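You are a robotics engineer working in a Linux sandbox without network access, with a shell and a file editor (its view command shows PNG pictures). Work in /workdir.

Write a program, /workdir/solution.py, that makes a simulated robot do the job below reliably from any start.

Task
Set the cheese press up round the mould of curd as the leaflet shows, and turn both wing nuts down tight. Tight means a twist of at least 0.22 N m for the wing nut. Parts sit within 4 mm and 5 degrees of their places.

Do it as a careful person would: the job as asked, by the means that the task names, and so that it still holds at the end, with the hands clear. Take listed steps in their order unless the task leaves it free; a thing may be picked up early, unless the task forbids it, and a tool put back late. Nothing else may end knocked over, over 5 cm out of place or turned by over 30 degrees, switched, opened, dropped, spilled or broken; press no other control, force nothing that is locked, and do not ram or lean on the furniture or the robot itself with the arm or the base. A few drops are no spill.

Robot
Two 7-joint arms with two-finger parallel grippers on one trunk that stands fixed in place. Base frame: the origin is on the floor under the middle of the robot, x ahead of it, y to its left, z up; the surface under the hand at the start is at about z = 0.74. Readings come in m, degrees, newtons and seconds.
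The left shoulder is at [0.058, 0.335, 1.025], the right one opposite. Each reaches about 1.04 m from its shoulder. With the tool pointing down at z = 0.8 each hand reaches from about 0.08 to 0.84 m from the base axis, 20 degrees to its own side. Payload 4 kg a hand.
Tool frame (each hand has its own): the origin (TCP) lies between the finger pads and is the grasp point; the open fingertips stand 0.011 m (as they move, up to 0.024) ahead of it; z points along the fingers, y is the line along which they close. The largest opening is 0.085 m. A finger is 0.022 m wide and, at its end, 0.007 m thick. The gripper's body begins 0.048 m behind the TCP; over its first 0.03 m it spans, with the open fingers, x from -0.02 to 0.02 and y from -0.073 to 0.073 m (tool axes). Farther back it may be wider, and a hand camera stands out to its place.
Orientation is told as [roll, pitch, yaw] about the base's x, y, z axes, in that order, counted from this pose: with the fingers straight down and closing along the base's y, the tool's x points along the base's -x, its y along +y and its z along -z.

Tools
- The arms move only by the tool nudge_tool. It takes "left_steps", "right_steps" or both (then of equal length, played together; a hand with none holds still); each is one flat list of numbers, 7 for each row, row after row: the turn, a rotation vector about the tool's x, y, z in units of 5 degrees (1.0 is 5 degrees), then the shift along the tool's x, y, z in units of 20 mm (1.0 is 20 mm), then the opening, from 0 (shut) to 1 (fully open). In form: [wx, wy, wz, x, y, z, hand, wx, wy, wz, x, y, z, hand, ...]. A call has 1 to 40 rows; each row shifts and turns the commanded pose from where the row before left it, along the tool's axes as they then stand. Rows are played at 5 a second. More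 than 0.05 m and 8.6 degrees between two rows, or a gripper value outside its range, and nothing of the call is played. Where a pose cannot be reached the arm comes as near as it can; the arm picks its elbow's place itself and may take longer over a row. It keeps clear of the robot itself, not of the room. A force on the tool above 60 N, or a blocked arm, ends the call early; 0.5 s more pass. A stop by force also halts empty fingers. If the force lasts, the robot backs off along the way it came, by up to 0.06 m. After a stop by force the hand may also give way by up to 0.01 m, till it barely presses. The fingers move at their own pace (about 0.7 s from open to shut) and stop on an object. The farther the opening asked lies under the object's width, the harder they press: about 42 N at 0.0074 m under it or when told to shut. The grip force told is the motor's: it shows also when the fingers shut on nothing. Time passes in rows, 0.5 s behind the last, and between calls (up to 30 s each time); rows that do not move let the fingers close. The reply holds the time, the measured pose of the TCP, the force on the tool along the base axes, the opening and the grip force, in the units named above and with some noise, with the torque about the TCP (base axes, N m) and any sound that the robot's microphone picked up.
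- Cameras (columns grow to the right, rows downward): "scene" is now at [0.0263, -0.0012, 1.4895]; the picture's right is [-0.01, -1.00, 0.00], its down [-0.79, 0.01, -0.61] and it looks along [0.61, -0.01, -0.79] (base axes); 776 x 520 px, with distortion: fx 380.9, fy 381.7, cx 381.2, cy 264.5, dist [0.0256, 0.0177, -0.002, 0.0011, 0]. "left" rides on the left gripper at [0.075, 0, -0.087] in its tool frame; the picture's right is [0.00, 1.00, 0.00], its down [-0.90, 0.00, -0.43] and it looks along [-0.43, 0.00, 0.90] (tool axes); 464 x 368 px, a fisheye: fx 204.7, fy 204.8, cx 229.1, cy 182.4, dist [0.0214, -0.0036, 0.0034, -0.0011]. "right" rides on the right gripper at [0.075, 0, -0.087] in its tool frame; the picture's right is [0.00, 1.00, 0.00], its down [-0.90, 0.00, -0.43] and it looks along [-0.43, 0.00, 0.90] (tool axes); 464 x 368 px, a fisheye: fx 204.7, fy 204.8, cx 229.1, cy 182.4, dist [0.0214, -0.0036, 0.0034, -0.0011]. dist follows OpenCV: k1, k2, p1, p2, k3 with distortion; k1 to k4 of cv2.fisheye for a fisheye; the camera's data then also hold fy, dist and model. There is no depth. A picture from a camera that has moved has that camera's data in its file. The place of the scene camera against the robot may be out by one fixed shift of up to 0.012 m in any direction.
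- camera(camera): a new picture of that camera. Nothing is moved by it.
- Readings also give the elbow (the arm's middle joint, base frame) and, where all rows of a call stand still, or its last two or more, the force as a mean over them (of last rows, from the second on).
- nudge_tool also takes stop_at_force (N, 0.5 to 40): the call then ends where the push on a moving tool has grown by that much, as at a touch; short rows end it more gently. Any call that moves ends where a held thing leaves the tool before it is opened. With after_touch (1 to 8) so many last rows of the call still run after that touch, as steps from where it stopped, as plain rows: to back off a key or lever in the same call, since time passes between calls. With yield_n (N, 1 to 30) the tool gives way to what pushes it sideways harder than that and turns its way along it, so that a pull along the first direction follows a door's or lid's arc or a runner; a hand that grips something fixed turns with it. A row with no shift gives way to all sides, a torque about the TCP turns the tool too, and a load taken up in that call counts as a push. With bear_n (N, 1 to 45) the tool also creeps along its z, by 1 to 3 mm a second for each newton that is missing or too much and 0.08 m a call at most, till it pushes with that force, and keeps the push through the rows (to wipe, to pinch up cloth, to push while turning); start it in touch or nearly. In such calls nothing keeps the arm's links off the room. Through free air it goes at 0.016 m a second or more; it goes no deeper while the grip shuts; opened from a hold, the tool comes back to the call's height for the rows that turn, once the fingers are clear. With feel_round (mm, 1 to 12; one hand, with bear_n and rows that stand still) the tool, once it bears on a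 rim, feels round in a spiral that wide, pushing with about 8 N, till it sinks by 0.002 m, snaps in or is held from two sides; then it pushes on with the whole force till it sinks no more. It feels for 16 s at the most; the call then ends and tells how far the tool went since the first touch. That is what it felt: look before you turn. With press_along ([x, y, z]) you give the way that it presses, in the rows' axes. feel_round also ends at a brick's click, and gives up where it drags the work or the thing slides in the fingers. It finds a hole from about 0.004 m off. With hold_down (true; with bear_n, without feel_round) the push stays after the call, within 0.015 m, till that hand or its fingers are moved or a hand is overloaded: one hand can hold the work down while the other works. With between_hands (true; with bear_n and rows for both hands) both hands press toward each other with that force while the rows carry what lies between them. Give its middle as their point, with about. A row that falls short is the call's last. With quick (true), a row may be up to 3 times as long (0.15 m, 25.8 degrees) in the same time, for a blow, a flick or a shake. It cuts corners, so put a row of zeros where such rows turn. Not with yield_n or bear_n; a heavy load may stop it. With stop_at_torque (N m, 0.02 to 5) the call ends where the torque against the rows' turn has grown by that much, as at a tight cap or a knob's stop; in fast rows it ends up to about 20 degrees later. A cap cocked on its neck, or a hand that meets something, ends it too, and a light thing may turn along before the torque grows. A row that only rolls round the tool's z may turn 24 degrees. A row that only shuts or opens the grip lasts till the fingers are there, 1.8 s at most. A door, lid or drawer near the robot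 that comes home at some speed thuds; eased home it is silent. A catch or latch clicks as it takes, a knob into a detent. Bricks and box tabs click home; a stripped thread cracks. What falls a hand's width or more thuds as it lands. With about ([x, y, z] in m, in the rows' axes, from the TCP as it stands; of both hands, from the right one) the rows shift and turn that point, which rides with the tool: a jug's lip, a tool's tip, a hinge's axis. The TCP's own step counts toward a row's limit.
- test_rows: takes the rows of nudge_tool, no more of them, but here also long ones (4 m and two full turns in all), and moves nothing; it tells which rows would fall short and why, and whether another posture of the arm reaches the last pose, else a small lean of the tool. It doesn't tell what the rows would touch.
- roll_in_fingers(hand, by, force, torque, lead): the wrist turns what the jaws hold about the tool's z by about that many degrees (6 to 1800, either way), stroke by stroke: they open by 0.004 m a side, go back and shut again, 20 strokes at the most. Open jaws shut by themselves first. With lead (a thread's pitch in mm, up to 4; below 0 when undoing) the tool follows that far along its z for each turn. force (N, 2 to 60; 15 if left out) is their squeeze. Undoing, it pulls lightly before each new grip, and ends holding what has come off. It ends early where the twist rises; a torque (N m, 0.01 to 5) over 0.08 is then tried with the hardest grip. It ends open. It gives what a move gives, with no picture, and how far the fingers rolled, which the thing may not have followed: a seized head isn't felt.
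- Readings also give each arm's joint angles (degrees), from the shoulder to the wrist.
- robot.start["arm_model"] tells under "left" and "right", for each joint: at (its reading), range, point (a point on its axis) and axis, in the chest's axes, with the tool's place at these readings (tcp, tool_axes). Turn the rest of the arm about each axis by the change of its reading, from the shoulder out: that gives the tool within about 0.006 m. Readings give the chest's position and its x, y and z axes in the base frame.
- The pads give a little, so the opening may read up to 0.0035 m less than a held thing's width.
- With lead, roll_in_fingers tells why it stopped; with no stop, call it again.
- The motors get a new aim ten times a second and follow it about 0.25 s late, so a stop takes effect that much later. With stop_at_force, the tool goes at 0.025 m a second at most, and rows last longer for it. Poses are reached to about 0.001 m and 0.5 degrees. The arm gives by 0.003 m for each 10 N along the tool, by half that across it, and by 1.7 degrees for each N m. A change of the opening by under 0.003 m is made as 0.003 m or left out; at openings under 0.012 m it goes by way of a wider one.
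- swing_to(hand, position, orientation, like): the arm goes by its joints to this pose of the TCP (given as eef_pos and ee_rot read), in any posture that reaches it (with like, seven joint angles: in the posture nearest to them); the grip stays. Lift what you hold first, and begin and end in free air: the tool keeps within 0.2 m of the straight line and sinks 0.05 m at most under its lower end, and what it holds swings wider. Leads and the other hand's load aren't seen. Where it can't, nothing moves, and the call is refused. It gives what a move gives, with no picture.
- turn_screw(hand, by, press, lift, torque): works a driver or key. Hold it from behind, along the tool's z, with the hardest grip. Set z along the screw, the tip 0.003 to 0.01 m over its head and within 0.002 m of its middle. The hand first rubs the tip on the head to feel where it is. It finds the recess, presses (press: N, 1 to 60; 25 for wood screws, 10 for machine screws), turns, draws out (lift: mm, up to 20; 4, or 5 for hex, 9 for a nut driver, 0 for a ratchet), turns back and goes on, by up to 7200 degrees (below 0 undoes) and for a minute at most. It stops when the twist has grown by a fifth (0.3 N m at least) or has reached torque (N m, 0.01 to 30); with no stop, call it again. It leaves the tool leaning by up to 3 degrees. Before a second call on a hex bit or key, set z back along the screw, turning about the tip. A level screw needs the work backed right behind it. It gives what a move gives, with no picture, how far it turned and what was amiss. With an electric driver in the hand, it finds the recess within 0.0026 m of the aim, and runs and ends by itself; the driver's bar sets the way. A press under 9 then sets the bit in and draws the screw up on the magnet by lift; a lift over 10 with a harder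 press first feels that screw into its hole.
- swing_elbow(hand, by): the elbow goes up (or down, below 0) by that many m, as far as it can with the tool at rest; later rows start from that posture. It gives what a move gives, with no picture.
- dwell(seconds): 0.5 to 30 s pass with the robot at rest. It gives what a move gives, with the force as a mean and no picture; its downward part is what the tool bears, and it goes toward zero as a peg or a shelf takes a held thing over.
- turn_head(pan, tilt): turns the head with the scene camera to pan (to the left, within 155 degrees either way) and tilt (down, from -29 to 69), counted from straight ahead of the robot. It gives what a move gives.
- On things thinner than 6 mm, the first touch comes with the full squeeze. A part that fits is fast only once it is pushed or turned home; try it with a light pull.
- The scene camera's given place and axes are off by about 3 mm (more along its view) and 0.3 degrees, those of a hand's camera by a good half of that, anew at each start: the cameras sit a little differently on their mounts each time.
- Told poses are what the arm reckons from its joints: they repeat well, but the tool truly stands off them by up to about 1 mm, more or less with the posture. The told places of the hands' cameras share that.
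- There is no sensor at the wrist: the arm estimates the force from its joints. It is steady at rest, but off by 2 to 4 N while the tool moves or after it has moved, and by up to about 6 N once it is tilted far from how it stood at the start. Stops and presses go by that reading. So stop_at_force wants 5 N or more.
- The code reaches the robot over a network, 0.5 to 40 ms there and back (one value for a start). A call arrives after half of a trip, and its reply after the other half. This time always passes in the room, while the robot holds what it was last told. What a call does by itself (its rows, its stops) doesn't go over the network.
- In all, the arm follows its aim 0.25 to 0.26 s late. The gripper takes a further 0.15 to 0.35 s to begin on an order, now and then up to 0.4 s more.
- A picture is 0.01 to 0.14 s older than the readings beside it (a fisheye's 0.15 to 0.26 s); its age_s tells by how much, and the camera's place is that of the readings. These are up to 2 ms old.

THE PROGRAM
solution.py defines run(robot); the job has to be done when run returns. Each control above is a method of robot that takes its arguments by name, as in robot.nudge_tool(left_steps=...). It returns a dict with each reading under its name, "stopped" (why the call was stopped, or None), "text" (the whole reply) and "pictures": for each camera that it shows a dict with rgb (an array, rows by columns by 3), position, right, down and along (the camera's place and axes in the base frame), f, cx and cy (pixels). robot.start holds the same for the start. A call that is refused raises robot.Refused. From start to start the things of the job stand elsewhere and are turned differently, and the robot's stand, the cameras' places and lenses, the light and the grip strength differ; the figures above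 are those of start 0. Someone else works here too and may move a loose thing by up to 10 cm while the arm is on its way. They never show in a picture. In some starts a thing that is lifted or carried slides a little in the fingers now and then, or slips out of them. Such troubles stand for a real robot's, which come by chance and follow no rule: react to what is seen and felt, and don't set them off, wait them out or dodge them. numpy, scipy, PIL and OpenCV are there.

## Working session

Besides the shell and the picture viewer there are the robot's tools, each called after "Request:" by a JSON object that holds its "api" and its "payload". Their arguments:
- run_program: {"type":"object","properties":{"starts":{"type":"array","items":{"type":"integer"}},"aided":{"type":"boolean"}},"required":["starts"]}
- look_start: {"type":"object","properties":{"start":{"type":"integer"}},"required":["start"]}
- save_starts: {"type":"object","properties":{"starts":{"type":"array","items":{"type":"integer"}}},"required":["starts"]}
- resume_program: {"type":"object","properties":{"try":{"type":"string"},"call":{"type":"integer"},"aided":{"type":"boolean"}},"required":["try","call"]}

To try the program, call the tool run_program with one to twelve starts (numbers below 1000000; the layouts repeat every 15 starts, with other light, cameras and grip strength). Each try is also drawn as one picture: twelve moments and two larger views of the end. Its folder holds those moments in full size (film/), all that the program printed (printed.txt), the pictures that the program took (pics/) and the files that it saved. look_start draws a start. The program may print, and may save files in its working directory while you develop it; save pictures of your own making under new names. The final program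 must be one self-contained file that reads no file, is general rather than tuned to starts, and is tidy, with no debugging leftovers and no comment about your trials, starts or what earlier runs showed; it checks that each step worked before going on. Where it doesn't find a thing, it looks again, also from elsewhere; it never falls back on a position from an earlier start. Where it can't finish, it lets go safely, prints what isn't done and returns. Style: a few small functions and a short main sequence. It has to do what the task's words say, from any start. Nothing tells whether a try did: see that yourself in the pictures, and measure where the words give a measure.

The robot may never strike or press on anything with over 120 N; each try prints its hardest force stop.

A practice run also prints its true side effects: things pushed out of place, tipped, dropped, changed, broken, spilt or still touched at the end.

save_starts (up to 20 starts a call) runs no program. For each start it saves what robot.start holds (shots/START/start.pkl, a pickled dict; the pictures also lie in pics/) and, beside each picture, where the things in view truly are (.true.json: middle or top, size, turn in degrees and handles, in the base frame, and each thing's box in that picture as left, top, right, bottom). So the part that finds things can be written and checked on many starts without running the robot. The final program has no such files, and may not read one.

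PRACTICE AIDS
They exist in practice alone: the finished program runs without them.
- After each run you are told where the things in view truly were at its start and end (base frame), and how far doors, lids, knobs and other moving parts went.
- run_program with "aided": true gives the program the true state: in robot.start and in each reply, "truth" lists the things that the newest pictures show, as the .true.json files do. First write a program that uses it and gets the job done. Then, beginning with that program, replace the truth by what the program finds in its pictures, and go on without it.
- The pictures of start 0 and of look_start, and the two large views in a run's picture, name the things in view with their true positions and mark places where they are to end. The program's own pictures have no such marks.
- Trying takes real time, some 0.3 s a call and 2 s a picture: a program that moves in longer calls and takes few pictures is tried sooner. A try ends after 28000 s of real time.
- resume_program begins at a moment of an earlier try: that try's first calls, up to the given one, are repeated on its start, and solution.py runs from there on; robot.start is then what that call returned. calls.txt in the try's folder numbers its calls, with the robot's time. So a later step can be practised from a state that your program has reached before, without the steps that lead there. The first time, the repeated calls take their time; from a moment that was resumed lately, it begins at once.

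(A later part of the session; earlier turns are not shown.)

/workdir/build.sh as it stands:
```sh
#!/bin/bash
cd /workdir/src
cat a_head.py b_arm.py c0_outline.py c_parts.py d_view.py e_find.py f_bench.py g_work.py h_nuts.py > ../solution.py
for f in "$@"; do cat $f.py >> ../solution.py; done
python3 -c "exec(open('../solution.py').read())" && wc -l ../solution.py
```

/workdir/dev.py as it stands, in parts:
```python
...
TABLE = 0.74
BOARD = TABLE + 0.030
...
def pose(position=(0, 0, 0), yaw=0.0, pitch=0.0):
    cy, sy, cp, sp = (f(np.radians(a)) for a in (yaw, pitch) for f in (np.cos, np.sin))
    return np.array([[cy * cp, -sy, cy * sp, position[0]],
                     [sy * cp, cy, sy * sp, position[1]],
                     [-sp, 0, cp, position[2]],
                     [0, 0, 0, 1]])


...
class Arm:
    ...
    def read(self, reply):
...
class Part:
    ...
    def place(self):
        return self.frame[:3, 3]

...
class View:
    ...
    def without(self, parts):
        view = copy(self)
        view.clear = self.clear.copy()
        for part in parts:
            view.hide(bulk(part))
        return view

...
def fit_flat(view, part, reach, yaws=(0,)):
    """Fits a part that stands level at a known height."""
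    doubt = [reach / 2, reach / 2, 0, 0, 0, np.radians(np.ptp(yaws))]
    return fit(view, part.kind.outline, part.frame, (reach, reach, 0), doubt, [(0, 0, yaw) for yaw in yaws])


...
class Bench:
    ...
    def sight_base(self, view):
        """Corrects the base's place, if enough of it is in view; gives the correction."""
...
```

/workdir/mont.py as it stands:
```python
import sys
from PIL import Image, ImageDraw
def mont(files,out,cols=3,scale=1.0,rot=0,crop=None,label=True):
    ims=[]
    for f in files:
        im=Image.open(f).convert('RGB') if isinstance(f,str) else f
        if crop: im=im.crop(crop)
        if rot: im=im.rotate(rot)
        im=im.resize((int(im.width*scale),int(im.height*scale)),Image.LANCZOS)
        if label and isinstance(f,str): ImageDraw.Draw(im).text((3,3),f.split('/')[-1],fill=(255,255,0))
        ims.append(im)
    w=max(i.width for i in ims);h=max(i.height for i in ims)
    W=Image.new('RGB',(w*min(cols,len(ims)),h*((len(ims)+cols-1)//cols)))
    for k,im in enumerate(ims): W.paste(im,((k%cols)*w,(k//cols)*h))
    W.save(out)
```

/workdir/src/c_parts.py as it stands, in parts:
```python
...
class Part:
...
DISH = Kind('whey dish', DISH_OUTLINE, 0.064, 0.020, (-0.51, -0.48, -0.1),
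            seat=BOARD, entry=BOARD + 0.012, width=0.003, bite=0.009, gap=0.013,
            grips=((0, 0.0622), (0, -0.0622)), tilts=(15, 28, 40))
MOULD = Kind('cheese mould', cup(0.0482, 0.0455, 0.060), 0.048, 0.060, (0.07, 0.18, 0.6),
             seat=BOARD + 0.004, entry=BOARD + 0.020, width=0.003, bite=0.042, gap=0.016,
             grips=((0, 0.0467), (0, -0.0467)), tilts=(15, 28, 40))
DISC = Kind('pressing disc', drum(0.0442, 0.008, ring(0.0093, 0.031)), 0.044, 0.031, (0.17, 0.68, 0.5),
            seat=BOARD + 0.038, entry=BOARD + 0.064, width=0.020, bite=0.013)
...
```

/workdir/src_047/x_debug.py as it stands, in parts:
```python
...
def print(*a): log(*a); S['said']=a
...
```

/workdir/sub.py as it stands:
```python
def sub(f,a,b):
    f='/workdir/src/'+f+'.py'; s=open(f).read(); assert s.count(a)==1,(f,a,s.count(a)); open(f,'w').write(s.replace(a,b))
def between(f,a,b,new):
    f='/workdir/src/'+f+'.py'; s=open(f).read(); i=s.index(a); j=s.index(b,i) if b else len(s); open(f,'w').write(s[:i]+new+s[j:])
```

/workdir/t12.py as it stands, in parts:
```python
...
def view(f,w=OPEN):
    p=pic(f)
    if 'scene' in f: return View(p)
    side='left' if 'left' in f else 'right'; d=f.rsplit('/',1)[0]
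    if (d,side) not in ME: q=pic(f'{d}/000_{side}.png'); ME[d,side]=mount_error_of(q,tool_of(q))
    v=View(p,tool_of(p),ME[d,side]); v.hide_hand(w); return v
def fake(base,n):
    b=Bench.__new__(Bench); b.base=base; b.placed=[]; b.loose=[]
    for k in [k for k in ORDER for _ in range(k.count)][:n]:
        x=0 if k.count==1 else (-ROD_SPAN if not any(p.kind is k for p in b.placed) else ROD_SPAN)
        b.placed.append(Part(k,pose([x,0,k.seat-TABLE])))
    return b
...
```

```bash
cd /workdir && cp sol_047.py solution.py; grep -v "find \(wooden\|metal\|spring\|brass\|wing\|press\)" runs/051_start140/log.txt | cut -c1-170 | head -90
```

```text
284    v2 find pusher block None
329    v4 find pusher block None
372    v6 find pusher block None
415    v8 find pusher block None
415    v8 find pusher block lying 0.55 [ 0.663 -0.145] 
447    v9 find pusher block lying 0.73 [ 0.664 -0.146] err [0.3 0.9 0. ] truetilt 180
447 plan pusher block left cost 4 from [ 0.66 -0.15] h 15 tilt 35 to [0.69 0.2 ] h -12 tilt 35
461    lower pick_up short 0.4 F [0.8 0.2 0.5] w 0.0649 xy [ 658.1 -147.8]
465    low way 0.090 stops 4 False
466    low way 0.150 stops 3 True
481    lower set_down short 1.2 F [ 0.4 -1.3  1.7] w 0.0407 xy [694.2 202. ]
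495    v10 find pusher block lying 0.81 [0.701 0.202] err [-0.5  1.6  0. ] truetilt 180
495 plan pusher block left cost 1 from [0.7  0.19] h 60 tilt 52 to [0.69 0.19] h -135 tilt -38
510    lower pick_up short -0.7 F [ 2.8 -0.4  2.7] w 0.0612 xy [694.9 192.1]
514    low way 0.061 stops 7 False
514    low way 0.090 stops 6 True
535    lower set_down short 1.4 F [1.2 0.  3. ] w 0.0416 xy [691.  192.3]
553    v11 find pusher block lying 0.67 [0.702 0.2  ] err [ 0.7 -0.1  0. ] truetilt 90
553 plan pusher block left cost 2 from [0.7 0.2] h -136 tilt -0 to [0.7 0.2] h -12 tilt -0
576    lower pick_up short 0.4 F [-0.8  0.3  1.1] w 0.0655 xy [701.9 200.4]
582    low way 0.062 stops 1 True
593    lower set_down short 1.4 F [0.8 0.4 0.5] w 0.0416 xy [700.2 201.2]
606    v12 find pusher block lying 0.72 [0.701 0.204] err [0.1 1.4 0. ] truetilt 90
606 plan pusher block left cost 4 from [0.7  0.21] h -190 tilt -30 to [0.69 0.19] h 60 tilt 60
631    lower pick_up short -0.1 F [ 0.5 -0.7  0.1] w 0.0607 xy [695.2 205.1]
636    low way 0.055 stops 12 True
648 STOP stopped (left hand): the held thing left the tool; the comma [0.6945, 0.1964, 0.8028]
648 Trying again: the left arm was stopped (left hand): the held thing left the tool.
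692    v14 find pusher block lying 0.65 [0.734 0.192] 
718    v15 find pusher block lying 0.70 [0.734 0.192] err [0.2 1.1 0. ] truetilt 90
718 plan pusher block left cost 1 from [0.73 0.2 ] h 115 tilt -30 to [0.73 0.21] h -90 tilt 60
734    lower pick_up short -0.7 F [-0.8  0.2 -0.3] w 0.0612 xy [731.9 197.5]
740    low way 0.055 stops 10 True
766    lower set_down short 1.2 F [-2.2  0.5  0.9] w 0.0405 xy [734.1 203.9]
770 plan pusher block left cost 0 from [0.73 0.19] h 30 tilt 25 to [ 0.7  -0.05] h -0 tilt 25
786    v16 find pusher block lying 0.81 [0.734 0.192] err [-0.8  1.5  0. ] truetilt 180
793    v17 find pusher block lying 0.81 [0.734 0.191] err [-0.7  1.5  0. ] truetilt 180
793 plan pusher block left cost 1 from [0.73 0.2 ] h -90 tilt 60 to [0.72 0.19] h -150 tilt -30
818    lower pick_up short -0.7 F [-0.8  1.6  0. ] w 0.0607 xy [734.1 204.9]
821    low way 0.064 stops 5 True
834    lower set_down short 1.6 F [0.3 0.  4.1] w 0.0405 xy [724.1 185.2]
853    v18 find pusher block lying 0.69 [0.734 0.19 ] err [ 0.8 -0.1  1. ] truetilt 90
853 plan pusher block left cost 3 from [0.73 0.19] h -150 tilt -0 to [0.7 0.2] h -12 tilt -0
876    lower pick_up short 0.3 F [0.3 0.  0.7] w 0.0649 xy [733.9 190. ]
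881    low way 0.062 stops 1 True
893    lower set_down short 1.7 F [-0.5 -0.2  2.5] w 0.0405 xy [700.5 200.8]
900 LOST DEV TIME LIMIT
```

```bash
cd /workdir && ./build.sh && cp solution.py sol_052.py && rm -rf src_052 && cp -r src src_052 && awk 'length>120' solution.py; python3 -m pyflakes solution.py 2>/dev/null; diff sol_047.py solution.py; grep -nE "open\(|pickle|truth|log\(" solution.py
```

```text
1397 ../solution.py
223c223
<         for height in [TRAVEL] if obstacles is None else [*LOW_WAYS, TRAVEL]:
---
>         for height in [TRAVEL] if obstacles is None else [*LOW_WAYS[LOW_WAYS > self.aim[2, 3] - 0.03], TRAVEL]:
372a373,375
> BLOCK_RIMS = np.vstack([ring(0.0205, z, 1, 0) for z in (-0.018, 0.018)])
> LYING_BLOCK_OUTLINE = np.vstack([carried(BLOCK_RIMS, pose(UP * 0.0205, 0, 90)),
>                                  mirrored(path([(0.018, 0.0205), (-0.018, 0.0205)], 0.0205, 0.002), [1, -1, 1])])
405c408
<     stood: np.ndarray = None    # for a part on its side: its frame when it has been stood up on the origin
---
>     stood: np.ndarray = None    # for a part that has fallen over: its frame after a quarter turn, on the origin
417a421,424
>     @property
>     def on_board(self):
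>         return self.place[2] > BOARD - 0.001
> 
452,453c459,463
< LYING = {SPRING: [replace(on_side(SPRING), outline=LYING_SPRING_OUTLINE)], COLLAR: [on_side(COLLAR)],
<          NUT: [LYING_NUT, replace(LYING_NUT, outline=TIPPED_NUT_OUTLINE)]}
---
> LYING_BLOCK = replace(on_side(BLOCK), outline=LYING_BLOCK_OUTLINE, symmetry=360, bite=0.009)
> UPTURNED_BLOCK = replace(LYING_BLOCK, outline=drum(0.0205, 0.036, ring(0.0118, 0.036)), height=0.036, symmetry=15,
>                          across=0.041, stood=pose(UP * 0.0205, 0, -90) @ pose(-UP * 0.018))
> LYING = {BLOCK: [LYING_BLOCK, UPTURNED_BLOCK], SPRING: [replace(on_side(SPRING), outline=LYING_SPRING_OUTLINE)],
>          COLLAR: [on_side(COLLAR)], NUT: [LYING_NUT, replace(LYING_NUT, outline=TIPPED_NUT_OUTLINE)]}
490a501,504
> def nearest_spin(frame, step, other):
>     return max(spins(frame, step), key=lambda spun: spun[:, 0] @ other[:, 0])
> 
> 
555c569
<     before = lookout(kind, frame, hold) if frame[2, 3] > BOARD - 0.001 else shifted(frame @ hold, UP * 0.03)
---
>     before = lookout(kind, frame, hold) if abs(frame[2, 3] - kind.seat) < 0.001 else shifted(frame @ hold, UP * 0.03)
784a799
>     floor = TABLE
790c805
<         self.cells = CELLS[window]
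---
>         self.cells = CELLS[window] + UP * (self.floor - TABLE)
812c827
<         ends = self.view.centre + rays * ((TABLE + 0.005 - self.view.centre[2]) / np.minimum(rays[:, 2:], -0.02))
---
>         ends = self.view.centre + rays * ((self.floor + 0.005 - self.view.centre[2]) / np.minimum(rays[:, 2:], -0.02))
859a875,884
> class BoardChart(Chart):
>     """The same for the base's board, where a part may land if it slips."""
>     floor = BOARD
> 
>     def __init__(self, view, base, known):
>         super().__init__(view, base[:2, 3], [part for part in known if part.kind is not BASE])
>         self.seen *= (abs(apply(np.linalg.inv(base), self.cells)[..., :2]) < [0.125, 0.09]).all(-1)
>         self.bare |= likeness(self.flat, BASE.tint) > 0.3
> 
> 
861c886
<     """How a part may lie on a spot: as it should, on its side, or for a bar with one end propped up."""
---
>     """How a part may lie on a spot: as it should, fallen over, or for a bar with one end propped up."""
863c888,889
<     ways = [Part(way, spot.frame) for way in (kind, *LYING.get(kind, ()))]
---
>     # An upturned block fits the plain outline too, so the outline with the hole is favoured.
>     ways = [Part(way, spot.frame, 1.2 if way is UPTURNED_BLOCK else 1.0) for way in (kind, *LYING.get(kind, ()))]
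928,929c954
<             end = [0, 1, 0, 0] if self.base is None else self.base[:, 0]
<             self.base = max(spins(found.frame, 180), key=lambda frame: frame[:, 0] @ end)
---
>             self.base = nearest_spin(found.frame, 180, pose(yaw=90) if self.base is None else self.base)
944c969
<         """Finds the base and all loose parts, with the head's camera and both hands', each time from elsewhere."""
---
>         """Finds the base and all loose parts with all three cameras, each time from elsewhere. Gives the views."""
958c983
<             return
---
>             return []
970a996,999
>         return [scene, *views]
> 
>     def known(self, kind):
>         return [part for part in self.loose if part.kind.name == kind.name]
973,980c1002,1009
<         """A loose part of a kind; surveys the table until there is one."""
<         for surveys_left in reversed(range(len(VANTAGES) + 1)):
<             parts = [part for part in self.loose if part.kind.name == kind.name]
<             if parts:
<                 return max(parts, key=lambda part: part.score)
<             if surveys_left:
<                 self.survey()
<         raise Lost(f'no {kind.name} is to be seen')
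---
>         """A loose part of a kind. Surveys the table until there is one, and in the end searches the board."""
>         views = [view for _ in VANTAGES if not self.known(kind) for view in self.survey()]
>         if not self.known(kind):
>             part = find([BoardChart(view, self.base, self.press()) for view in views], kind)
>             if not part:
>                 raise Lost(f'no {kind.name} is to be seen')
>             self.loose.append(part)
>         return max(self.known(kind), key=lambda part: part.score)
983c1012
<         """Looks for a part from close by, and notes where it is now."""
---
>         """Looks for a part from close by, and notes where it is now. A block's ends look alike: they are kept."""
985c1014,1017
<         seen = find([self.chart(view, self.press() + self.loose)], kind, part)
---
>         known = self.press() + self.loose
>         seen = find([BoardChart(view, self.base, known) if part.on_board else self.chart(view, known)], kind, part)
>         if seen and seen.kind is LYING_BLOCK:
>             seen.frame = nearest_spin(seen.frame, 180, part.frame)
998c1030
<         """Plans a part's way to the press, or stands it up if it is on its side, or else takes it to a handy place."""
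---
>         """Plans a part's way to the press, or turns it up if it has fallen over, or else takes it to a handy place."""
1000c1032,1033
<         goals = self.seats(kind) if kind in ORDER else [frame @ kind.stood for frame in spins(pose(part.place), 15)]
---
>         on_the_spot = [] if part.on_board else spins(pose(part.place), 15)
>         goals = self.seats(kind) if kind in ORDER else [frame @ kind.stood for frame in on_the_spot]
1002,1004c1035,1039
<         if plan.cost > AWKWARD and kind.across:
<             detour = plan_move(self.arms, fetching(kind), part.frame, self.handy_places(obstacles), obstacles)
<             plan = detour if detour.cost + AWKWARD < plan.cost else plan
---
>         for asides in ((0.25, 0.32, -0.25, -0.32), (0.19, 0.40, -0.19, -0.40)):
>             if plan.cost > AWKWARD and kind.across:
>                 places = self.handy_places(asides, obstacles)
>                 detour = plan_move(self.arms, fetching(kind), part.frame, places, obstacles)
>                 plan = detour if detour.cost + AWKWARD < plan.cost else plan
1010c1045
<     def handy_places(self, obstacles):
---
>     def handy_places(self, asides, obstacles):
1013c1048
<         for (x, turn), y in product([(0.70, 0), (0.64, 0), (0.58, 0), (0.57, 180)], (0.25, 0.32, -0.25, -0.32)):
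---
>         for (x, turn), y in product([(0.70, 0), (0.64, 0), (0.58, 0), (0.57, 180)], asides):
1026,1029d1060
< def nearest_spin(part, frame):
<     return max(spins(part.frame, part.kind.symmetry), key=lambda spun: spun[:, 0] @ frame[:, 0])
< 
< 
1050,1051c1081,1084
<             if seen and seen.kind is kind and nearest_spin(seen, plan.source)[:, 0] @ plan.source[:, 0] > 0.98:
<                 return seen, replace(plan, source=nearest_spin(seen, plan.source))
---
>             if seen and seen.kind is kind:
>                 source = nearest_spin(seen.frame, kind.symmetry, plan.source)
>                 if source[:, 0] @ plan.source[:, 0] > 0.98:
>                     return seen, replace(plan, source=source)
1076c1109
<     arm.rise(TRAVEL if kind in ORDER else LOW_WAYS[0])
---
>     arm.rise(TRAVEL if kind in ORDER else tool[2, 3] + 0.04)
1187c1220
<     """A part as it is after it has been set down in a frame, where it may have been stood up."""
---
>     """A part as it is after it has been set down in a frame, where it may have had a quarter turn."""
1189a1223,1224
>     if part.kind is UPTURNED_BLOCK:
>         return Part(LYING_BLOCK, frame @ np.linalg.inv(part.kind.stood))
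1195c1230
<     for _ in range(5):
---
>     for _ in range(6):
784:    logs = np.log(colours[::len(colours) // 500 + 1])
821:        r, g, b = np.moveaxis(np.log(self.colours(height) / self.table_colour), -1, 0)
```

```bash
cd /workdir && python3 - <<'E'
from sub import *
sub('c_parts',"return self.place[2] > BOARD - 0.001","return np.isclose(self.place[2], BOARD)")
E
./build.sh && cp solution.py sol_052.py && cp solution.py dev.py && rm -rf src_052 && cp -r src src_052 && python3 t15.py | tail -3
```

```text
1397 ../solution.py
0.8269712924957275 3.879144676613675 left [ 0.658 -0.148  0.804 15.    35.   ] [  0.694   0.202   0.774 -11.815  35.   ]
1.1471993439138415 left [ 0.695  0.191  0.772 63.185 52.   ] [   0.69     0.191    0.771 -135.     -38.   ]
4.107187366700847 left [   0.695    0.202    0.774 -191.815  -30.   ] [ 0.694  0.189  0.763 60.    60.   ]
```

Request:
{"api": "run_program", "payload": {"starts": [154,155,156,157,158,159,160,161,162,163,164,167], "aided": false}}

```text
start 154: the program ran to its end; ended at 1945 s after 1078 calls; force stops 0; side effects: none; picture: runs/052_start154/film.png
truly, at the start (base frame, m): whey dish middle [0.717, 0.172, 0.75], turned -134.0 degrees; cheese mould middle [0.813, -0.143, 0.77], turned -16.0 degrees; yellow pressing disc middle [0.524, 0.345, 0.755], turned -173.0 degrees; red pusher block middle [0.839, -0.329, 0.758], turned 8.0 degrees; wooden pressing bar middle [0.464, 0.041, 0.749], turned -81.0 degrees; metal top bar middle [0.557, -0.294, 0.745], turned 99.0 degrees; spring middle [0.66, 0.368, 0.756], turned 19.0 degrees; brass collar middle [0.56, 0.134, 0.744], turned 118.0 degrees; spring middle [0.628, -0.237, 0.756], turned -133.0 degrees; brass collar middle [0.64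, -0.321, 0.744], turned 34.0 degrees; wing nut middle [0.728, 0.305, 0.748], turned 178.0 degrees; wing nut middle [0.74, -0.251, 0.748], turned -105.0 degrees; cheese press base middle [0.61, -0.05, 0.838], turned -90.0 degrees
truly, at the end (base frame, m): whey dish middle [0.611, -0.049, 0.779], turned 138.0 degrees; cheese mould middle [0.61, -0.05, 0.803], turned 43.0 degrees; yellow pressing disc middle [0.611, -0.049, 0.822], turned 112.0 degrees; red pusher block middle [0.611, -0.049, 0.835], turned -76.0 degrees; wooden pressing bar middle [0.611, -0.05, 0.862], turned -90.0 degrees; metal top bar middle [0.611, -0.049, 0.908], turned -90.0 degrees; spring middle [0.61, -0.139, 0.886], turned -28.0 degrees; brass collar middle [0.611, 0.038, 0.918], turned -152.0 degrees; spring middle [0.611, 0.04, 0.887], turned -125.0 degrees; brass collar middle [0.61, -0.137, 0.916], turned 62.0 degrees; wing nut middle [0.61, -0.138, 0.932], turned -79.0 degrees; wing nut middle [0.611, 0.038, 0.933], turned -88.0 degrees
Trying again: the right arm was stopped (right hand): the held thing left the tool.
Trying again: the left arm was stopped (left hand): the held thing left the tool.
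Trying again: the fingers missed the wing nut.
The press is set up and both wing nuts are tight.

start 155: the program ran to its end; ended at 1800 s after 988 calls; force stops 0; side effects: none; picture: runs/052_start155/film.png
truly, at the start (base frame, m): whey dish middle [0.773, 0.215, 0.75], turned -82.0 degrees; cheese mould middle [0.78, -0.393, 0.77], turned 16.0 degrees; yellow pressing disc middle [0.627, 0.149, 0.755], turned -81.0 degrees; red pusher block middle [0.638, -0.278, 0.758], turned 158.0 degrees; wooden pressing bar middle [0.514, 0.222, 0.749], turned 87.0 degrees; metal top bar middle [0.544, -0.342, 0.745], turned 108.0 degrees; spring middle [0.639, 0.311, 0.756], turned -144.0 degrees; brass collar middle [0.634, 0.254, 0.744], turned 64.0 degrees; spring middle [0.761, -0.3, 0.756], turned 29.0 degrees; brass collar middle [0.606, -0.492, 0.744], turned -48.0 degrees; wing nut middle [0.845, 0.02, 0.748], turned -70.0 degrees; wing nut middle [0.645, -0.379, 0.748], turned 79.0 degrees; cheese press base middle [0.71, -0.05, 0.838], turned -90.0 degrees
truly, at the end (base frame, m): whey dish middle [0.705, -0.052, 0.779], turned -176.0 degrees; cheese mould middle [0.707, -0.051, 0.803], turned 105.0 degrees; yellow pressing disc middle [0.706, -0.052, 0.822], turned -128.0 degrees; red pusher block middle [0.705, -0.052, 0.835], turned 97.0 degrees; wooden pressing bar middle [0.707, -0.051, 0.862], turned 88.0 degrees; metal top bar middle [0.706, -0.052, 0.908], turned -92.0 degrees; spring middle [0.704, -0.139, 0.886], turned 106.0 degrees; brass collar middle [0.71, 0.036, 0.918], turned -77.0 degrees; spring middle [0.71, 0.036, 0.887], turned -33.0 degrees; brass collar middle [0.703, -0.139, 0.917], turned 112.0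 degrees; wing nut middle [0.703, -0.14, 0.932], turned 151.0 degrees; wing nut middle [0.709, 0.036, 0.933], turned -3.0 degrees
Trying again: the fingers missed the spring.
The press is set up and both wing nuts are tight.

start 156: the program ran to its end; ended at 1590 s after 882 calls; force stops 0; side effects: none; picture: runs/052_start156/film.png
truly, at the start (base frame, m): whey dish middle [0.645, 0.166, 0.75], turned -179.0 degrees; cheese mould middle [0.492, -0.27, 0.77], turned -47.0 degrees; yellow pressing disc middle [0.399, 0.238, 0.755], turned -40.0 degrees; red pusher block middle [0.781, -0.289, 0.758], turned 132.0 degrees; wooden pressing bar middle [0.348, 0.031, 0.749], turned 116.0 degrees; metal top bar middle [0.348, -0.281, 0.745], turned -68.0 degrees; spring middle [0.549, 0.259, 0.756], turned -52.0 degrees; brass collar middle [0.484, 0.128, 0.744], turned -63.0 degrees; spring middle [0.602, -0.304, 0.756], turned 1.0 degrees; brass collar middle [0.694, -0.145, 0.744], turned -152.0 degrees; wing nut middle [0.504, 0.384, 0.748], turned -146.0 degrees; wing nut middle [0.477, -0.412, 0.748], turned 110.0 degrees; cheese press base middle [0.51, -0.05, 0.838], turned -90.0 degrees
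truly, at the end (base frame, m): whey dish middle [0.51, -0.05, 0.78], turned 33.0 degrees; cheese mould middle [0.509, -0.049, 0.803], turned 122.0 degrees; yellow pressing disc middle [0.51, -0.05, 0.822], turned -115.0 degrees; red pusher block middle [0.51, -0.05, 0.835], turned 84.0 degrees; wooden pressing bar middle [0.511, -0.05, 0.862], turned 90.0 degrees; metal top bar middle [0.511, -0.05, 0.908], turned -90.0 degrees; spring middle [0.51, -0.14, 0.886], turned 133.0 degrees; brass collar middle [0.511, 0.038, 0.918], turned 56.0 degrees; spring middle [0.51, 0.039, 0.887], turned 31.0 degrees; brass collar middle [0.511, -0.138, 0.917], turned 91.0 degrees; wing nut middle [0.51, 0.038, 0.933], turned 59.0 degrees; wing nut middle [0.51, -0.138, 0.932], turned 178.0 degrees
Trying again: the right arm was stopped (right hand): the held thing left the tool.
The press is set up and both wing nuts are tight.

start 157: the program ran to its end; ended at 1521 s after 861 calls; force stops 0; side effects: none; picture: runs/052_start157/film.png
truly, at the start (base frame, m): whey dish middle [0.647, 0.119, 0.75], turned 155.0 degrees; cheese mould middle [0.784, -0.281, 0.77], turned 103.0 degrees; yellow pressing disc middle [0.413, 0.187, 0.755], turned -5.0 degrees; red pusher block middle [0.428, -0.285, 0.758], turned 73.0 degrees; wooden pressing bar middle [0.399, 0.007, 0.749], turned -100.0 degrees; metal top bar middle [0.632, -0.508, 0.745], turned -169.0 degrees; spring middle [0.679, -0.077, 0.756], turned 94.0 degrees; brass collar middle [0.54, 0.32, 0.744], turned 66.0 degrees; spring middle [0.773, -0.175, 0.756], turned -14.0 degrees; brass collar middle [0.609, -0.274, 0.744], turned 78.0 degrees; wing nut middle [0.729, 0.242, 0.748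], turned -39.0 degrees; wing nut middle [0.568, -0.36, 0.748], turned -107.0 degrees; cheese press base middle [0.56, -0.1, 0.838], turned -90.0 degrees
truly, at the end (base frame, m): whey dish middle [0.561, -0.099, 0.78], turned 22.0 degrees; cheese mould middle [0.561, -0.099, 0.803], turned -167.0 degrees; yellow pressing disc middle [0.56, -0.099, 0.822], turned -79.0 degrees; red pusher block middle [0.561, -0.1, 0.835], turned -91.0 degrees; wooden pressing bar middle [0.561, -0.098, 0.862], turned -91.0 degrees; metal top bar middle [0.561, -0.098, 0.908], turned -91.0 degrees; spring middle [0.559, -0.186, 0.886], turned -176.0 degrees; brass collar middle [0.56, -0.187, 0.917], turned -95.0 degrees; spring middle [0.562, -0.012, 0.887], turned 28.0 degrees; brass collar middle [0.562, -0.01, 0.918], turned 90.0 degrees; wing nut middle [0.562, -0.011, 0.933], turned 59.0 degrees; wing nut middle [0.56, -0.187, 0.932], turned -161.0 degrees
Trying again: the left arm was stopped in row 3 (left hand): the held thing left the tool.
The press is set up and both wing nuts are tight.

start 158: the program ran to its end; ended at 1521 s after 824 calls; force stops 0; side effects: none; picture: runs/052_start158/film.png
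truly, at the start (base frame, m): whey dish middle [0.637, 0.15, 0.75], turned -1.0 degrees; cheese mould middle [0.746, -0.195, 0.77], turned -2.0 degrees; yellow pressing disc middle [0.477, 0.149, 0.755], turned -40.0 degrees; red pusher block middle [0.495, -0.309, 0.758], turned 8.0 degrees; wooden pressing bar middle [0.364, 0.114, 0.749], turned -89.0 degrees; metal top bar middle [0.357, -0.224, 0.745], turned 90.0 degrees; spring middle [0.542, 0.245, 0.756], turned 175.0 degrees; brass collar middle [0.681, 0.269, 0.744], turned 23.0 degrees; spring middle [0.417, -0.308, 0.756], turned -98.0 degrees; brass collar middle [0.658, -0.421, 0.744], turned -70.0 degrees; wing nut middle [0.527, 0.335, 0.748], turned 108.0 degrees; wing nut middle [0.824, -0.419, 0.748], turned -138.0 degrees; cheese press base middle [0.56, -0.1, 0.838], turned -90.0 degrees
truly, at the end (base frame, m): whey dish middle [0.561, -0.1, 0.78], turned -149.0 degrees; cheese mould middle [0.56, -0.099, 0.803], turned 90.0 degrees; yellow pressing disc middle [0.56, -0.1, 0.822], turned 65.0 degrees; red pusher block middle [0.56, -0.099, 0.835], turned 9.0 degrees; wooden pressing bar middle [0.56, -0.1, 0.862], turned -90.0 degrees; metal top bar middle [0.561, -0.1, 0.908], turned -90.0 degrees; spring middle [0.562, -0.011, 0.887], turned -6.0 degrees; brass collar middle [0.561, -0.187, 0.917], turned -116.0 degrees; spring middle [0.56, -0.186, 0.886], turned 82.0 degrees; brass collar middle [0.561, -0.011, 0.918], turned 90.0 degrees; wing nut middle [0.56, -0.012, 0.933], turned 61.0 degrees; wing nut middle [0.56, -0.188, 0.932], turned 169.0 degrees
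The press is set up and both wing nuts are tight.

start 159: the program ran to its end; ended at 1523 s after 863 calls; force stops 0; side effects: none; picture: runs/052_start159/film.png
truly, at the start (base frame, m): whey dish middle [0.789, 0.318, 0.75], turned -157.0 degrees; cheese mould middle [0.869, -0.1, 0.77], turned -138.0 degrees; yellow pressing disc middle [0.575, 0.411, 0.755], turned 14.0 degrees; red pusher block middle [0.494, 0.018, 0.758], turned 60.0 degrees; wooden pressing bar middle [0.484, 0.211, 0.749], turned 107.0 degrees; metal top bar middle [0.571, -0.148, 0.745], turned -86.0 degrees; spring middle [0.715, 0.472, 0.756], turned -118.0 degrees; brass collar middle [0.654, 0.283, 0.744], turned -66.0 degrees; spring middle [0.606, -0.301, 0.756], turned 127.0 degrees; brass collar middle [0.722, -0.093, 0.744], turned 78.0 degrees; wing nut middle [0.467, 0.518, 0.748], turned -59.0 degrees; wing nut middle [0.726, -0.25, 0.748], turned -99.0 degrees; cheese press base middle [0.66, 0.1, 0.838], turned -90.0 degrees
truly, at the end (base frame, m): whey dish middle [0.662, 0.1, 0.78], turned 115.0 degrees; cheese mould middle [0.661, 0.1, 0.803], turned -151.0 degrees; yellow pressing disc middle [0.66, 0.1, 0.822], turned -62.0 degrees; red pusher block middle [0.661, 0.1, 0.835], turned -45.0 degrees; wooden pressing bar middle [0.66, 0.099, 0.862], turned 90.0 degrees; metal top bar middle [0.66, 0.101, 0.908], turned -90.0 degrees; spring middle [0.661, 0.189, 0.886], turned 76.0 degrees; brass collar middle [0.66, 0.011, 0.918], turned -86.0 degrees; spring middle [0.66, 0.013, 0.887], turned -84.0 degrees; brass collar middle [0.661, 0.188, 0.917], turned -29.0 degrees; wing nut middle [0.661, 0.188, 0.932], turned -16.0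 degrees; wing nut middle [0.66, 0.012, 0.933], turned 89.0 degrees
Trying again: the fingers missed the whey dish.
The press is set up and both wing nuts are tight.

start 160: the program ran to its end; ended at 1722 s after 975 calls; force stops 0; side effects: none; picture: runs/052_start160/film.png
truly, at the start (base frame, m): whey dish middle [0.73, 0.401, 0.75], turned -92.0 degrees; cheese mould middle [0.455, -0.418, 0.77], turned -152.0 degrees; yellow pressing disc middle [0.632, 0.145, 0.755], turned -86.0 degrees; red pusher block middle [0.656, -0.396, 0.758], turned -98.0 degrees; wooden pressing bar middle [0.596, 0.328, 0.749], turned -72.0 degrees; metal top bar middle [0.452, -0.146, 0.745], turned -107.0 degrees; spring middle [0.826, 0.09, 0.756], turned -166.0 degrees; brass collar middle [0.812, -0.049, 0.744], turned 104.0 degrees; spring middle [0.631, -0.311, 0.756], turned -119.0 degrees; brass collar middle [0.724, -0.288, 0.744], turned 120.0 degrees; wing nut middle [0.508, 0.291, 0.748], turned 123.0 degrees; wing nut middle [0.631, -0.227, 0.748], turned 10.0 degrees; cheese press base middle [0.61, -0.05, 0.838], turned -90.0 degrees
truly, at the end (base frame, m): whey dish middle [0.611, -0.048, 0.779], turned 122.0 degrees; cheese mould middle [0.611, -0.048, 0.803], turned 28.0 degrees; yellow pressing disc middle [0.612, -0.049, 0.822], turned 5.0 degrees; red pusher block middle [0.612, -0.049, 0.835], turned -21.0 degrees; wooden pressing bar middle [0.611, -0.049, 0.862], turned -90.0 degrees; metal top bar middle [0.611, -0.05, 0.908], turned -90.0 degrees; spring middle [0.612, 0.039, 0.887], turned 72.0 degrees; brass collar middle [0.612, 0.038, 0.918], turned -163.0 degrees; spring middle [0.611, -0.137, 0.886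], turned -90.0 degrees; brass collar middle [0.611, -0.137, 0.916], turned 144.0 degrees; wing nut middle [0.611, -0.138, 0.932], turned 91.0 degrees; wing nut middle [0.611, 0.038, 0.933], turned -88.0 degrees
truly, parts that move: goods wagon rear wheel turns from 0 (shut) to 360 (open) degrees: -0 at the start, -0 to -0 on the way, -0 at the end; milk wagon rear wheel turns from 0 (shut) to 360 (open) degrees: -0 at the start, -0 to -0 on the way, -0 at the end
Trying again: the left arm was stopped (left hand): the held thing left the tool.
Trying again: the left arm was stopped in row 5 (left hand): the held thing left the tool.
Trying again: the left arm was stopped in row 3 (left hand): the held thing left the tool.
Trying again: the right arm was stopped in row 3 (right hand): the held thing left the tool.
The press is set up and both wing nuts are tight.

start 161: the program ran to its end; ended at 2010 s after 1100 calls; force stops 0; side effects: none; picture: runs/052_start161/film.png
truly, at the start (base frame, m): whey dish middle [0.625, 0.237, 0.75], turned -95.0 degrees; cheese mould middle [0.663, -0.197, 0.77], turned -76.0 degrees; yellow pressing disc middle [0.471, 0.185, 0.755], turned -103.0 degrees; red pusher block middle [0.429, -0.068, 0.758], turned -133.0 degrees; wooden pressing bar middle [0.355, 0.145, 0.749], turned -86.0 degrees; metal top bar middle [0.432, -0.225, 0.745], turned 85.0 degrees; spring middle [0.35, 0.337, 0.756], turned 87.0 degrees; brass collar middle [0.65, 0.436, 0.744], turned -137.0 degrees; spring middle [0.685, -0.036, 0.756], turned 79.0 degrees; brass collar middle [0.513, -0.381, 0.744], turned -62.0 degrees; wing nut middle [0.468, 0.342, 0.748], turned -139.0 degrees; wing nut middle [0.553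, -0.279, 0.748], turned 18.0 degrees; cheese press base middle [0.56, 0.0, 0.838], turned -90.0 degrees; leaflet middle [0.836, 0.4, 0.873], turned -90.0 degrees
truly, at the end (base frame, m): whey dish middle [0.561, 0.0, 0.779], turned 101.0 degrees; cheese mould middle [0.56, 0.0, 0.803], turned 15.0 degrees; yellow pressing disc middle [0.561, 0.0, 0.822], turned -119.0 degrees; red pusher block middle [0.56, 0.0, 0.835], turned -148.0 degrees; wooden pressing bar middle [0.562, 0.0, 0.862], turned -90.0 degrees; metal top bar middle [0.562, -0.001, 0.908], turned -91.0 degrees; spring middle [0.561, -0.088, 0.886], turned -5.0 degrees; brass collar middle [0.563, 0.087, 0.918], turned 38.0 degrees; spring middle [0.563, 0.088, 0.887], turned -27.0 degrees; brass collar middle [0.561, -0.089, 0.916], turned 123.0 degrees; wing nut middle [0.561, -0.089, 0.932], turned -129.0 degrees; wing nut middle [0.562, 0.087, 0.933], turned 98.0 degrees
truly, parts that move: goods wagon rear wheel turns from 0 (shut) to 360 (open) degrees: -0 at the start, -0 to -0 on the way, -0 at the end; milk wagon rear wheel turns from 0 (shut) to 360 (open) degrees: -0 at the start, -0 to -0 on the way, -0 at the end
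Trying again: the left arm was stopped (left hand): the held thing left the tool.
Trying again: something is in the way beside the spring.
Trying again: the left arm was stopped in row 3 (left hand): the held thing left the tool.
Trying again: the right arm was stopped in row 3 (right hand): the held thing left the tool.
Trying again: the fingers missed the wing nut.
The press is set up and both wing nuts are tight.

start 162: the program ran to its end; ended at 1580 s after 862 calls; force stops 0; side effects: none; picture: runs/052_start162/film.png
truly, at the start (base frame, m): whey dish middle [0.777, 0.31, 0.75], turned -61.0 degrees; cheese mould middle [0.811, -0.19, 0.77], turned -80.0 degrees; yellow pressing disc middle [0.606, 0.28, 0.755], turned -84.0 degrees; red pusher block middle [0.521, -0.222, 0.758], turned 33.0 degrees; wooden pressing bar middle [0.504, 0.222, 0.749], turned -87.0 degrees; metal top bar middle [0.515, -0.052, 0.745], turned -84.0 degrees; spring middle [0.576, 0.124, 0.756], turned 47.0 degrees; brass collar middle [0.794, 0.481, 0.744], turned -180.0 degrees; spring middle [0.598, -0.109, 0.756], turned 139.0 degrees; brass collar middle [0.624, -0.287, 0.744], turned -12.0 degrees; wing nut middle [0.612, 0.423, 0.748], turned 55.0 degrees; wing nut middle [0.513, -0.366, 0.748], turned 77.0 degrees; cheese press base middle [0.71, 0.05, 0.838], turned -90.0 degrees
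truly, at the end (base frame, m): whey dish middle [0.711, 0.05, 0.779], turned -94.0 degrees; cheese mould middle [0.71, 0.05, 0.803], turned -1.0 degrees; yellow pressing disc middle [0.711, 0.051, 0.822], turned -144.0 degrees; red pusher block middle [0.71, 0.05, 0.835], turned 95.0 degrees; wooden pressing bar middle [0.71, 0.049, 0.862], turned -90.0 degrees; metal top bar middle [0.711, 0.05, 0.908], turned -91.0 degrees; spring middle [0.711, 0.137, 0.886], turned 75.0 degrees; brass collar middle [0.71, -0.038, 0.918], turned 61.0 degrees; spring middle [0.709, -0.038, 0.887], turned 63.0 degrees; brass collar middle [0.711, 0.138, 0.917], turned 74.0 degrees; wing nut middle [0.712, 0.138, 0.932], turned 128.0 degrees; wing nut middle [0.711, -0.038, 0.933], turned -30.0 degrees
Trying again: something is in the way beside the whey dish.
The press is set up and both wing nuts are tight.

start 163: the program ran to its end; ended at 1673 s after 946 calls; force stops 0; side effects: none; picture: runs/052_start163/film.png
truly, at the start (base frame, m): whey dish middle [0.516, 0.112, 0.75], turned -18.0 degrees; cheese mould middle [0.742, -0.503, 0.77], turned 121.0 degrees; yellow pressing disc middle [0.411, 0.287, 0.755], turned -74.0 degrees; red pusher block middle [0.838, -0.16, 0.758], turned -119.0 degrees; wooden pressing bar middle [0.369, 0.017, 0.749], turned -72.0 degrees; metal top bar middle [0.401, -0.286, 0.745], turned -99.0 degrees; spring middle [0.69, 0.271, 0.756], turned -66.0 degrees; brass collar middle [0.726, -0.052, 0.744], turned -59.0 degrees; spring middle [0.533, -0.531, 0.756], turned 119.0 degrees; brass collar middle [0.62, -0.437, 0.744], turned 96.0 degrees; wing nut middle [0.535, 0.256, 0.748], turned -95.0 degrees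; wing nut middle [0.603, -0.508, 0.748], turned 172.0 degrees; cheese press base middle [0.56, -0.1, 0.838], turned -90.0 degrees; leaflet middle [0.892, 0.162, 0.873], turned -86.0 degrees
truly, at the end (base frame, m): whey dish middle [0.561, -0.101, 0.779], turned -18.0 degrees; cheese mould middle [0.559, -0.1, 0.803], turned -148.0 degrees; yellow pressing disc middle [0.56, -0.1, 0.822], turned -165.0 degrees; red pusher block middle [0.56, -0.101, 0.835], turned -120.0 degrees; wooden pressing bar middle [0.561, -0.1, 0.862], turned -92.0 degrees; metal top bar middle [0.561, -0.1, 0.908], turned 88.0 degrees; spring middle [0.558, -0.188, 0.886], turned 160.0 degrees; brass collar middle [0.564, -0.013, 0.918], turned 176.0 degrees; spring middle [0.563, -0.014, 0.887], turned -62.0 degrees; brass collar middle [0.558, -0.188, 0.917], turned -100.0 degrees; wing nut middle [0.557, -0.189, 0.932], turned 108.0 degrees; wing nut middle [0.563, -0.013, 0.933], turned 89.0 degrees
The press is set up and both wing nuts are tight.

start 164: the program ran to its end; ended at 592 s after 285 calls; force stops 0; side effects: none; picture: runs/052_start164/film.png
truly, at the start (base frame, m): whey dish middle [0.724, 0.225, 0.75], turned -104.0 degrees; cheese mould middle [0.761, -0.391, 0.77], turned 120.0 degrees; yellow pressing disc middle [0.547, 0.333, 0.755], turned 21.0 degrees; red pusher block middle [0.836, -0.069, 0.758], turned -164.0 degrees; wooden pressing bar middle [0.468, 0.096, 0.749], turned -86.0 degrees; metal top bar middle [0.561, -0.284, 0.745], turned 146.0 degrees; spring middle [0.524, 0.173, 0.756], turned 91.0 degrees; brass collar middle [0.651, 0.469, 0.744], turned 28.0 degrees; spring middle [0.646, -0.392, 0.756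], turned 58.0 degrees; brass collar middle [0.534, -0.059, 0.744], turned 113.0 degrees; wing nut middle [0.687, 0.404, 0.748], turned -82.0 degrees; wing nut middle [0.467, -0.107, 0.748], turned -13.0 degrees; cheese press base middle [0.66, 0.0, 0.838], turned -90.0 degrees
truly, at the end (base frame, m): whey dish middle [0.66, 0.002, 0.78], turned 126.0 degrees; cheese mould middle [0.66, 0.003, 0.804], turned -152.0 degrees; yellow pressing disc middle [0.66, 0.003, 0.823], turned -51.0 degrees; red pusher block middle [0.836, -0.069, 0.758], turned -164.0 degrees; wooden pressing bar middle [0.468, 0.096, 0.749], turned -86.0 degrees; metal top bar middle [0.561, -0.284, 0.745], turned 146.0 degrees; spring middle [0.524, 0.173, 0.756], turned 91.0 degrees; brass collar middle [0.651, 0.469, 0.744], turned 28.0 degrees; spring middle [0.646, -0.392, 0.756], turned 58.0 degrees; brass collar middle [0.534, -0.059, 0.744], turned 113.0 degrees; wing nut middle [0.687, 0.404, 0.748], turned -82.0 degrees; wing nut middle [0.467, -0.107, 0.748], turned -13.0 degrees
Trying again: the left arm was stopped in row 5 (left hand): the held thing left the tool.
Trying again: the fingers missed the whey dish.
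Trying again: the left arm was stopped in row 3 (left hand): the held thing left the tool.
Stopped because no pressing disc is to be seen. Not done: placing the pressing disc, placing the pusher block, placing the wooden bar, placing the spring, placing the spring, placing the metal bar, placing the brass collar, placing the brass collar, placing the wing nut, placing the wing nut, tightening the wing nuts.

start 167: the program ran to its end; ended at 1624 s after 920 calls; force stops 0; side effects: none; picture: runs/052_start167/film.png
truly, at the start (base frame, m): whey dish middle [0.661, 0.174, 0.75], turned 79.0 degrees; cheese mould middle [0.812, -0.476, 0.77], turned -138.0 degrees; yellow pressing disc middle [0.516, 0.145, 0.755], turned -86.0 degrees; red pusher block middle [0.614, -0.226, 0.758], turned -48.0 degrees; wooden pressing bar middle [0.421, 0.143, 0.749], turned -84.0 degrees; metal top bar middle [0.444, -0.121, 0.745], turned -90.0 degrees; spring middle [0.681, 0.332, 0.756], turned 10.0 degrees; brass collar middle [0.437, 0.352, 0.744], turned 36.0 degrees; spring middle [0.58, -0.386, 0.756], turned 158.0 degrees; brass collar middle [0.554, -0.251, 0.744], turned 175.0 degrees; wing nut middle [0.792, 0.191, 0.748], turned -33.0 degrees; wing nut middle [0.618, -0.52, 0.748], turned 176.0 degrees; cheese press base middle [0.61, -0.05, 0.838], turned -90.0 degrees
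truly, at the end (base frame, m): whey dish middle [0.611, -0.049, 0.779], turned -53.0 degrees; cheese mould middle [0.61, -0.049, 0.803], turned -48.0 degrees; yellow pressing disc middle [0.61, -0.048, 0.822], turned -86.0 degrees; red pusher block middle [0.61, -0.048, 0.835], turned -125.0 degrees; wooden pressing bar middle [0.611, -0.05, 0.862], turned -90.0 degrees; metal top bar middle [0.611, -0.049, 0.908], turned -90.0 degrees; spring middle [0.611, 0.04, 0.887], turned -169.0 degrees; brass collar middle [0.611, -0.137, 0.916], turned -134.0 degrees; spring middle [0.611, -0.137, 0.886], turned -35.0 degrees; brass collar middle [0.611, 0.039, 0.918], turned -33.0 degrees; wing nut middle [0.61, -0.138, 0.932], turned -86.0 degrees; wing nut middle [0.61, 0.038, 0.933], turned 92.0 degrees
The press is set up and both wing nuts are tight.
```

```bash
cd /workdir; cmp solution.py sol_052.py; cat runs/052_start164/printed.txt | cut -c1-150; sed -n 150,225p runs/052_start164/calls.txt | tr '\n' ';'; ls runs/052_start164/pics | grep png | tr '\n' ' '
```

```text
Trying again: the left arm was stopped in row 5 (left hand): the held thing left the tool.
Trying again: the fingers missed the whey dish.
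Trying again: the left arm was stopped in row 3 (left hand): the held thing left the tool.
Stopped because no pressing disc is to be seen. Not done: placing the pressing disc, placing the pusher block, placing the wooden bar, placing the spr
150 325.4 s dwell;151 325.4 s camera;152 326.7 s nudge_tool;153 330.9 s nudge_tool;154 332.0 s nudge_tool;155 333.3 s nudge_tool;156 335.0 s nudge_tool;157 339.1 s swing_to;158 339.8 s nudge_tool;159 341.0 s dwell;160 341.0 s camera;161 344.0 s nudge_tool;162 345.1 s dwell;163 345.1 s camera;164 346.1 s nudge_tool;165 346.9 s nudge_tool;166 347.6 s nudge_tool;167 348.3 s nudge_tool;168 349.1 s nudge_tool;169 351.6 s nudge_tool;170 352.7 s nudge_tool;171 353.9 s nudge_tool;172 355.4 s nudge_tool;173 356.3 s nudge_tool;174 357.4 s dwell;175 357.5 s camera;176 361.0 s swing_to;177 363.9 s swing_to;178 364.7 s nudge_tool;179 368.3 s swing_to;180 371.9 s swing_to;181 373.9 s nudge_tool;182 375.0 s dwell;183 375.0 s camera;184 376.8 s nudge_tool;185 380.9 s nudge_tool;186 382.1 s nudge_tool;187 383.2 s nudge_tool;188 384.9 s nudge_tool;189 388.5 s swing_to;190 389.3 s nudge_tool;191 390.4 s dwell;192 390.4 s camera;193 393.1 s nudge_tool;194 394.2 s dwell;195 394.3 s camera;196 395.2 s nudge_tool;197 395.9 s nudge_tool;198 396.6 s nudge_tool;199 397.4 s nudge_tool;200 398.1 s nudge_tool;201 401.6 s nudge_tool;202 402.8 s nudge_tool;203 403.9 s nudge_tool;204 405.4 s nudge_tool;205 406.6 s nudge_tool;206 407.8 s dwell;207 407.8 s camera;208 408.6 s nudge_tool;209 411.2 s nudge_tool;210 415.3 s nudge_tool;211 416.6 s nudge_tool;212 418.1 s nudge_tool;213 418.8 s nudge_tool;214 420.1 s nudge_tool;215 421.2 s nudge_tool;216 422.4 s nudge_tool;217 425.3 s swing_to;218 427.9 s swing_to;219 429.4 s nudge_tool;220 429.5 s camera;221 432.8 s swing_to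;222 436.2 s swing_to;223 436.9 s nudge_tool;224 438.1 s dwell;225 438.1 s camera;000_left.png 000_right.png 000_scene.png 009_scene.png 015_left.png 025_right.png 036_left.png 052_left.png 059_scene.png 064_left.png 073_right.png 082_left.png 091_left.png 097_left.png 112_left.png 119_scene.png 124_left.png 133_right.png 143_left.png 154_left.png 158_left.png 170_left.png 179_right.png 189_right.png 192_right.png 205_right.png 214_left.png 224_left.png 227_left.png 239_left.png 253_scene.png 258_left.png 267_right.png 271_scene.png 276_left.png 284_right.png 289_scene.png 293_left.png 300_right.png 304_scene.png 309_left.png 317_right.png 
```

```bash
cd /workdir && cat > t16.py <<'E'
import sys; sys.argv=['','none','sol_052.py']
exec(open('t12.py').read())
from mont import mont
d='runs/052_start164/pics/'
mont([d+n+'.png' for n in ['170_left','205_right','227_left','239_left']],'pics/m.png',2,1.6)
b=fake(pose([0.66,0,TABLE],-90),0)
for n,k,placed in [('170_left',DISH,0),('205_right',MOULD,1),('239_left',DISC,2)]:
    v=view(d+n+'.png'); b=fake(pose([0.66,0,TABLE],-90),placed)
    f,m=fit_flat(v,Part(k,pose([0.66,0,k.seat])),0.008,[0]); c=b.sight_base(v.without([Part(k,f)]))
    print(n,f[:3,3]*1000,m,b.base[:3,3]*1000,(f-b.base)[:2,3]*1000)
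E
python3 t16.py
```

```text
170_left [659.645  -0.923 770.   ] 0.689917 [660.816  -0.952 740.   ] [-1.172  0.029]
205_right [658.424   0.799 774.   ] 0.8871656 [658.496   0.345 740.   ] [-0.072  0.454]
239_left [661.91    2.663 808.   ] 0.5563567 [659.93    0.665 740.   ] [1.98  1.999]
```

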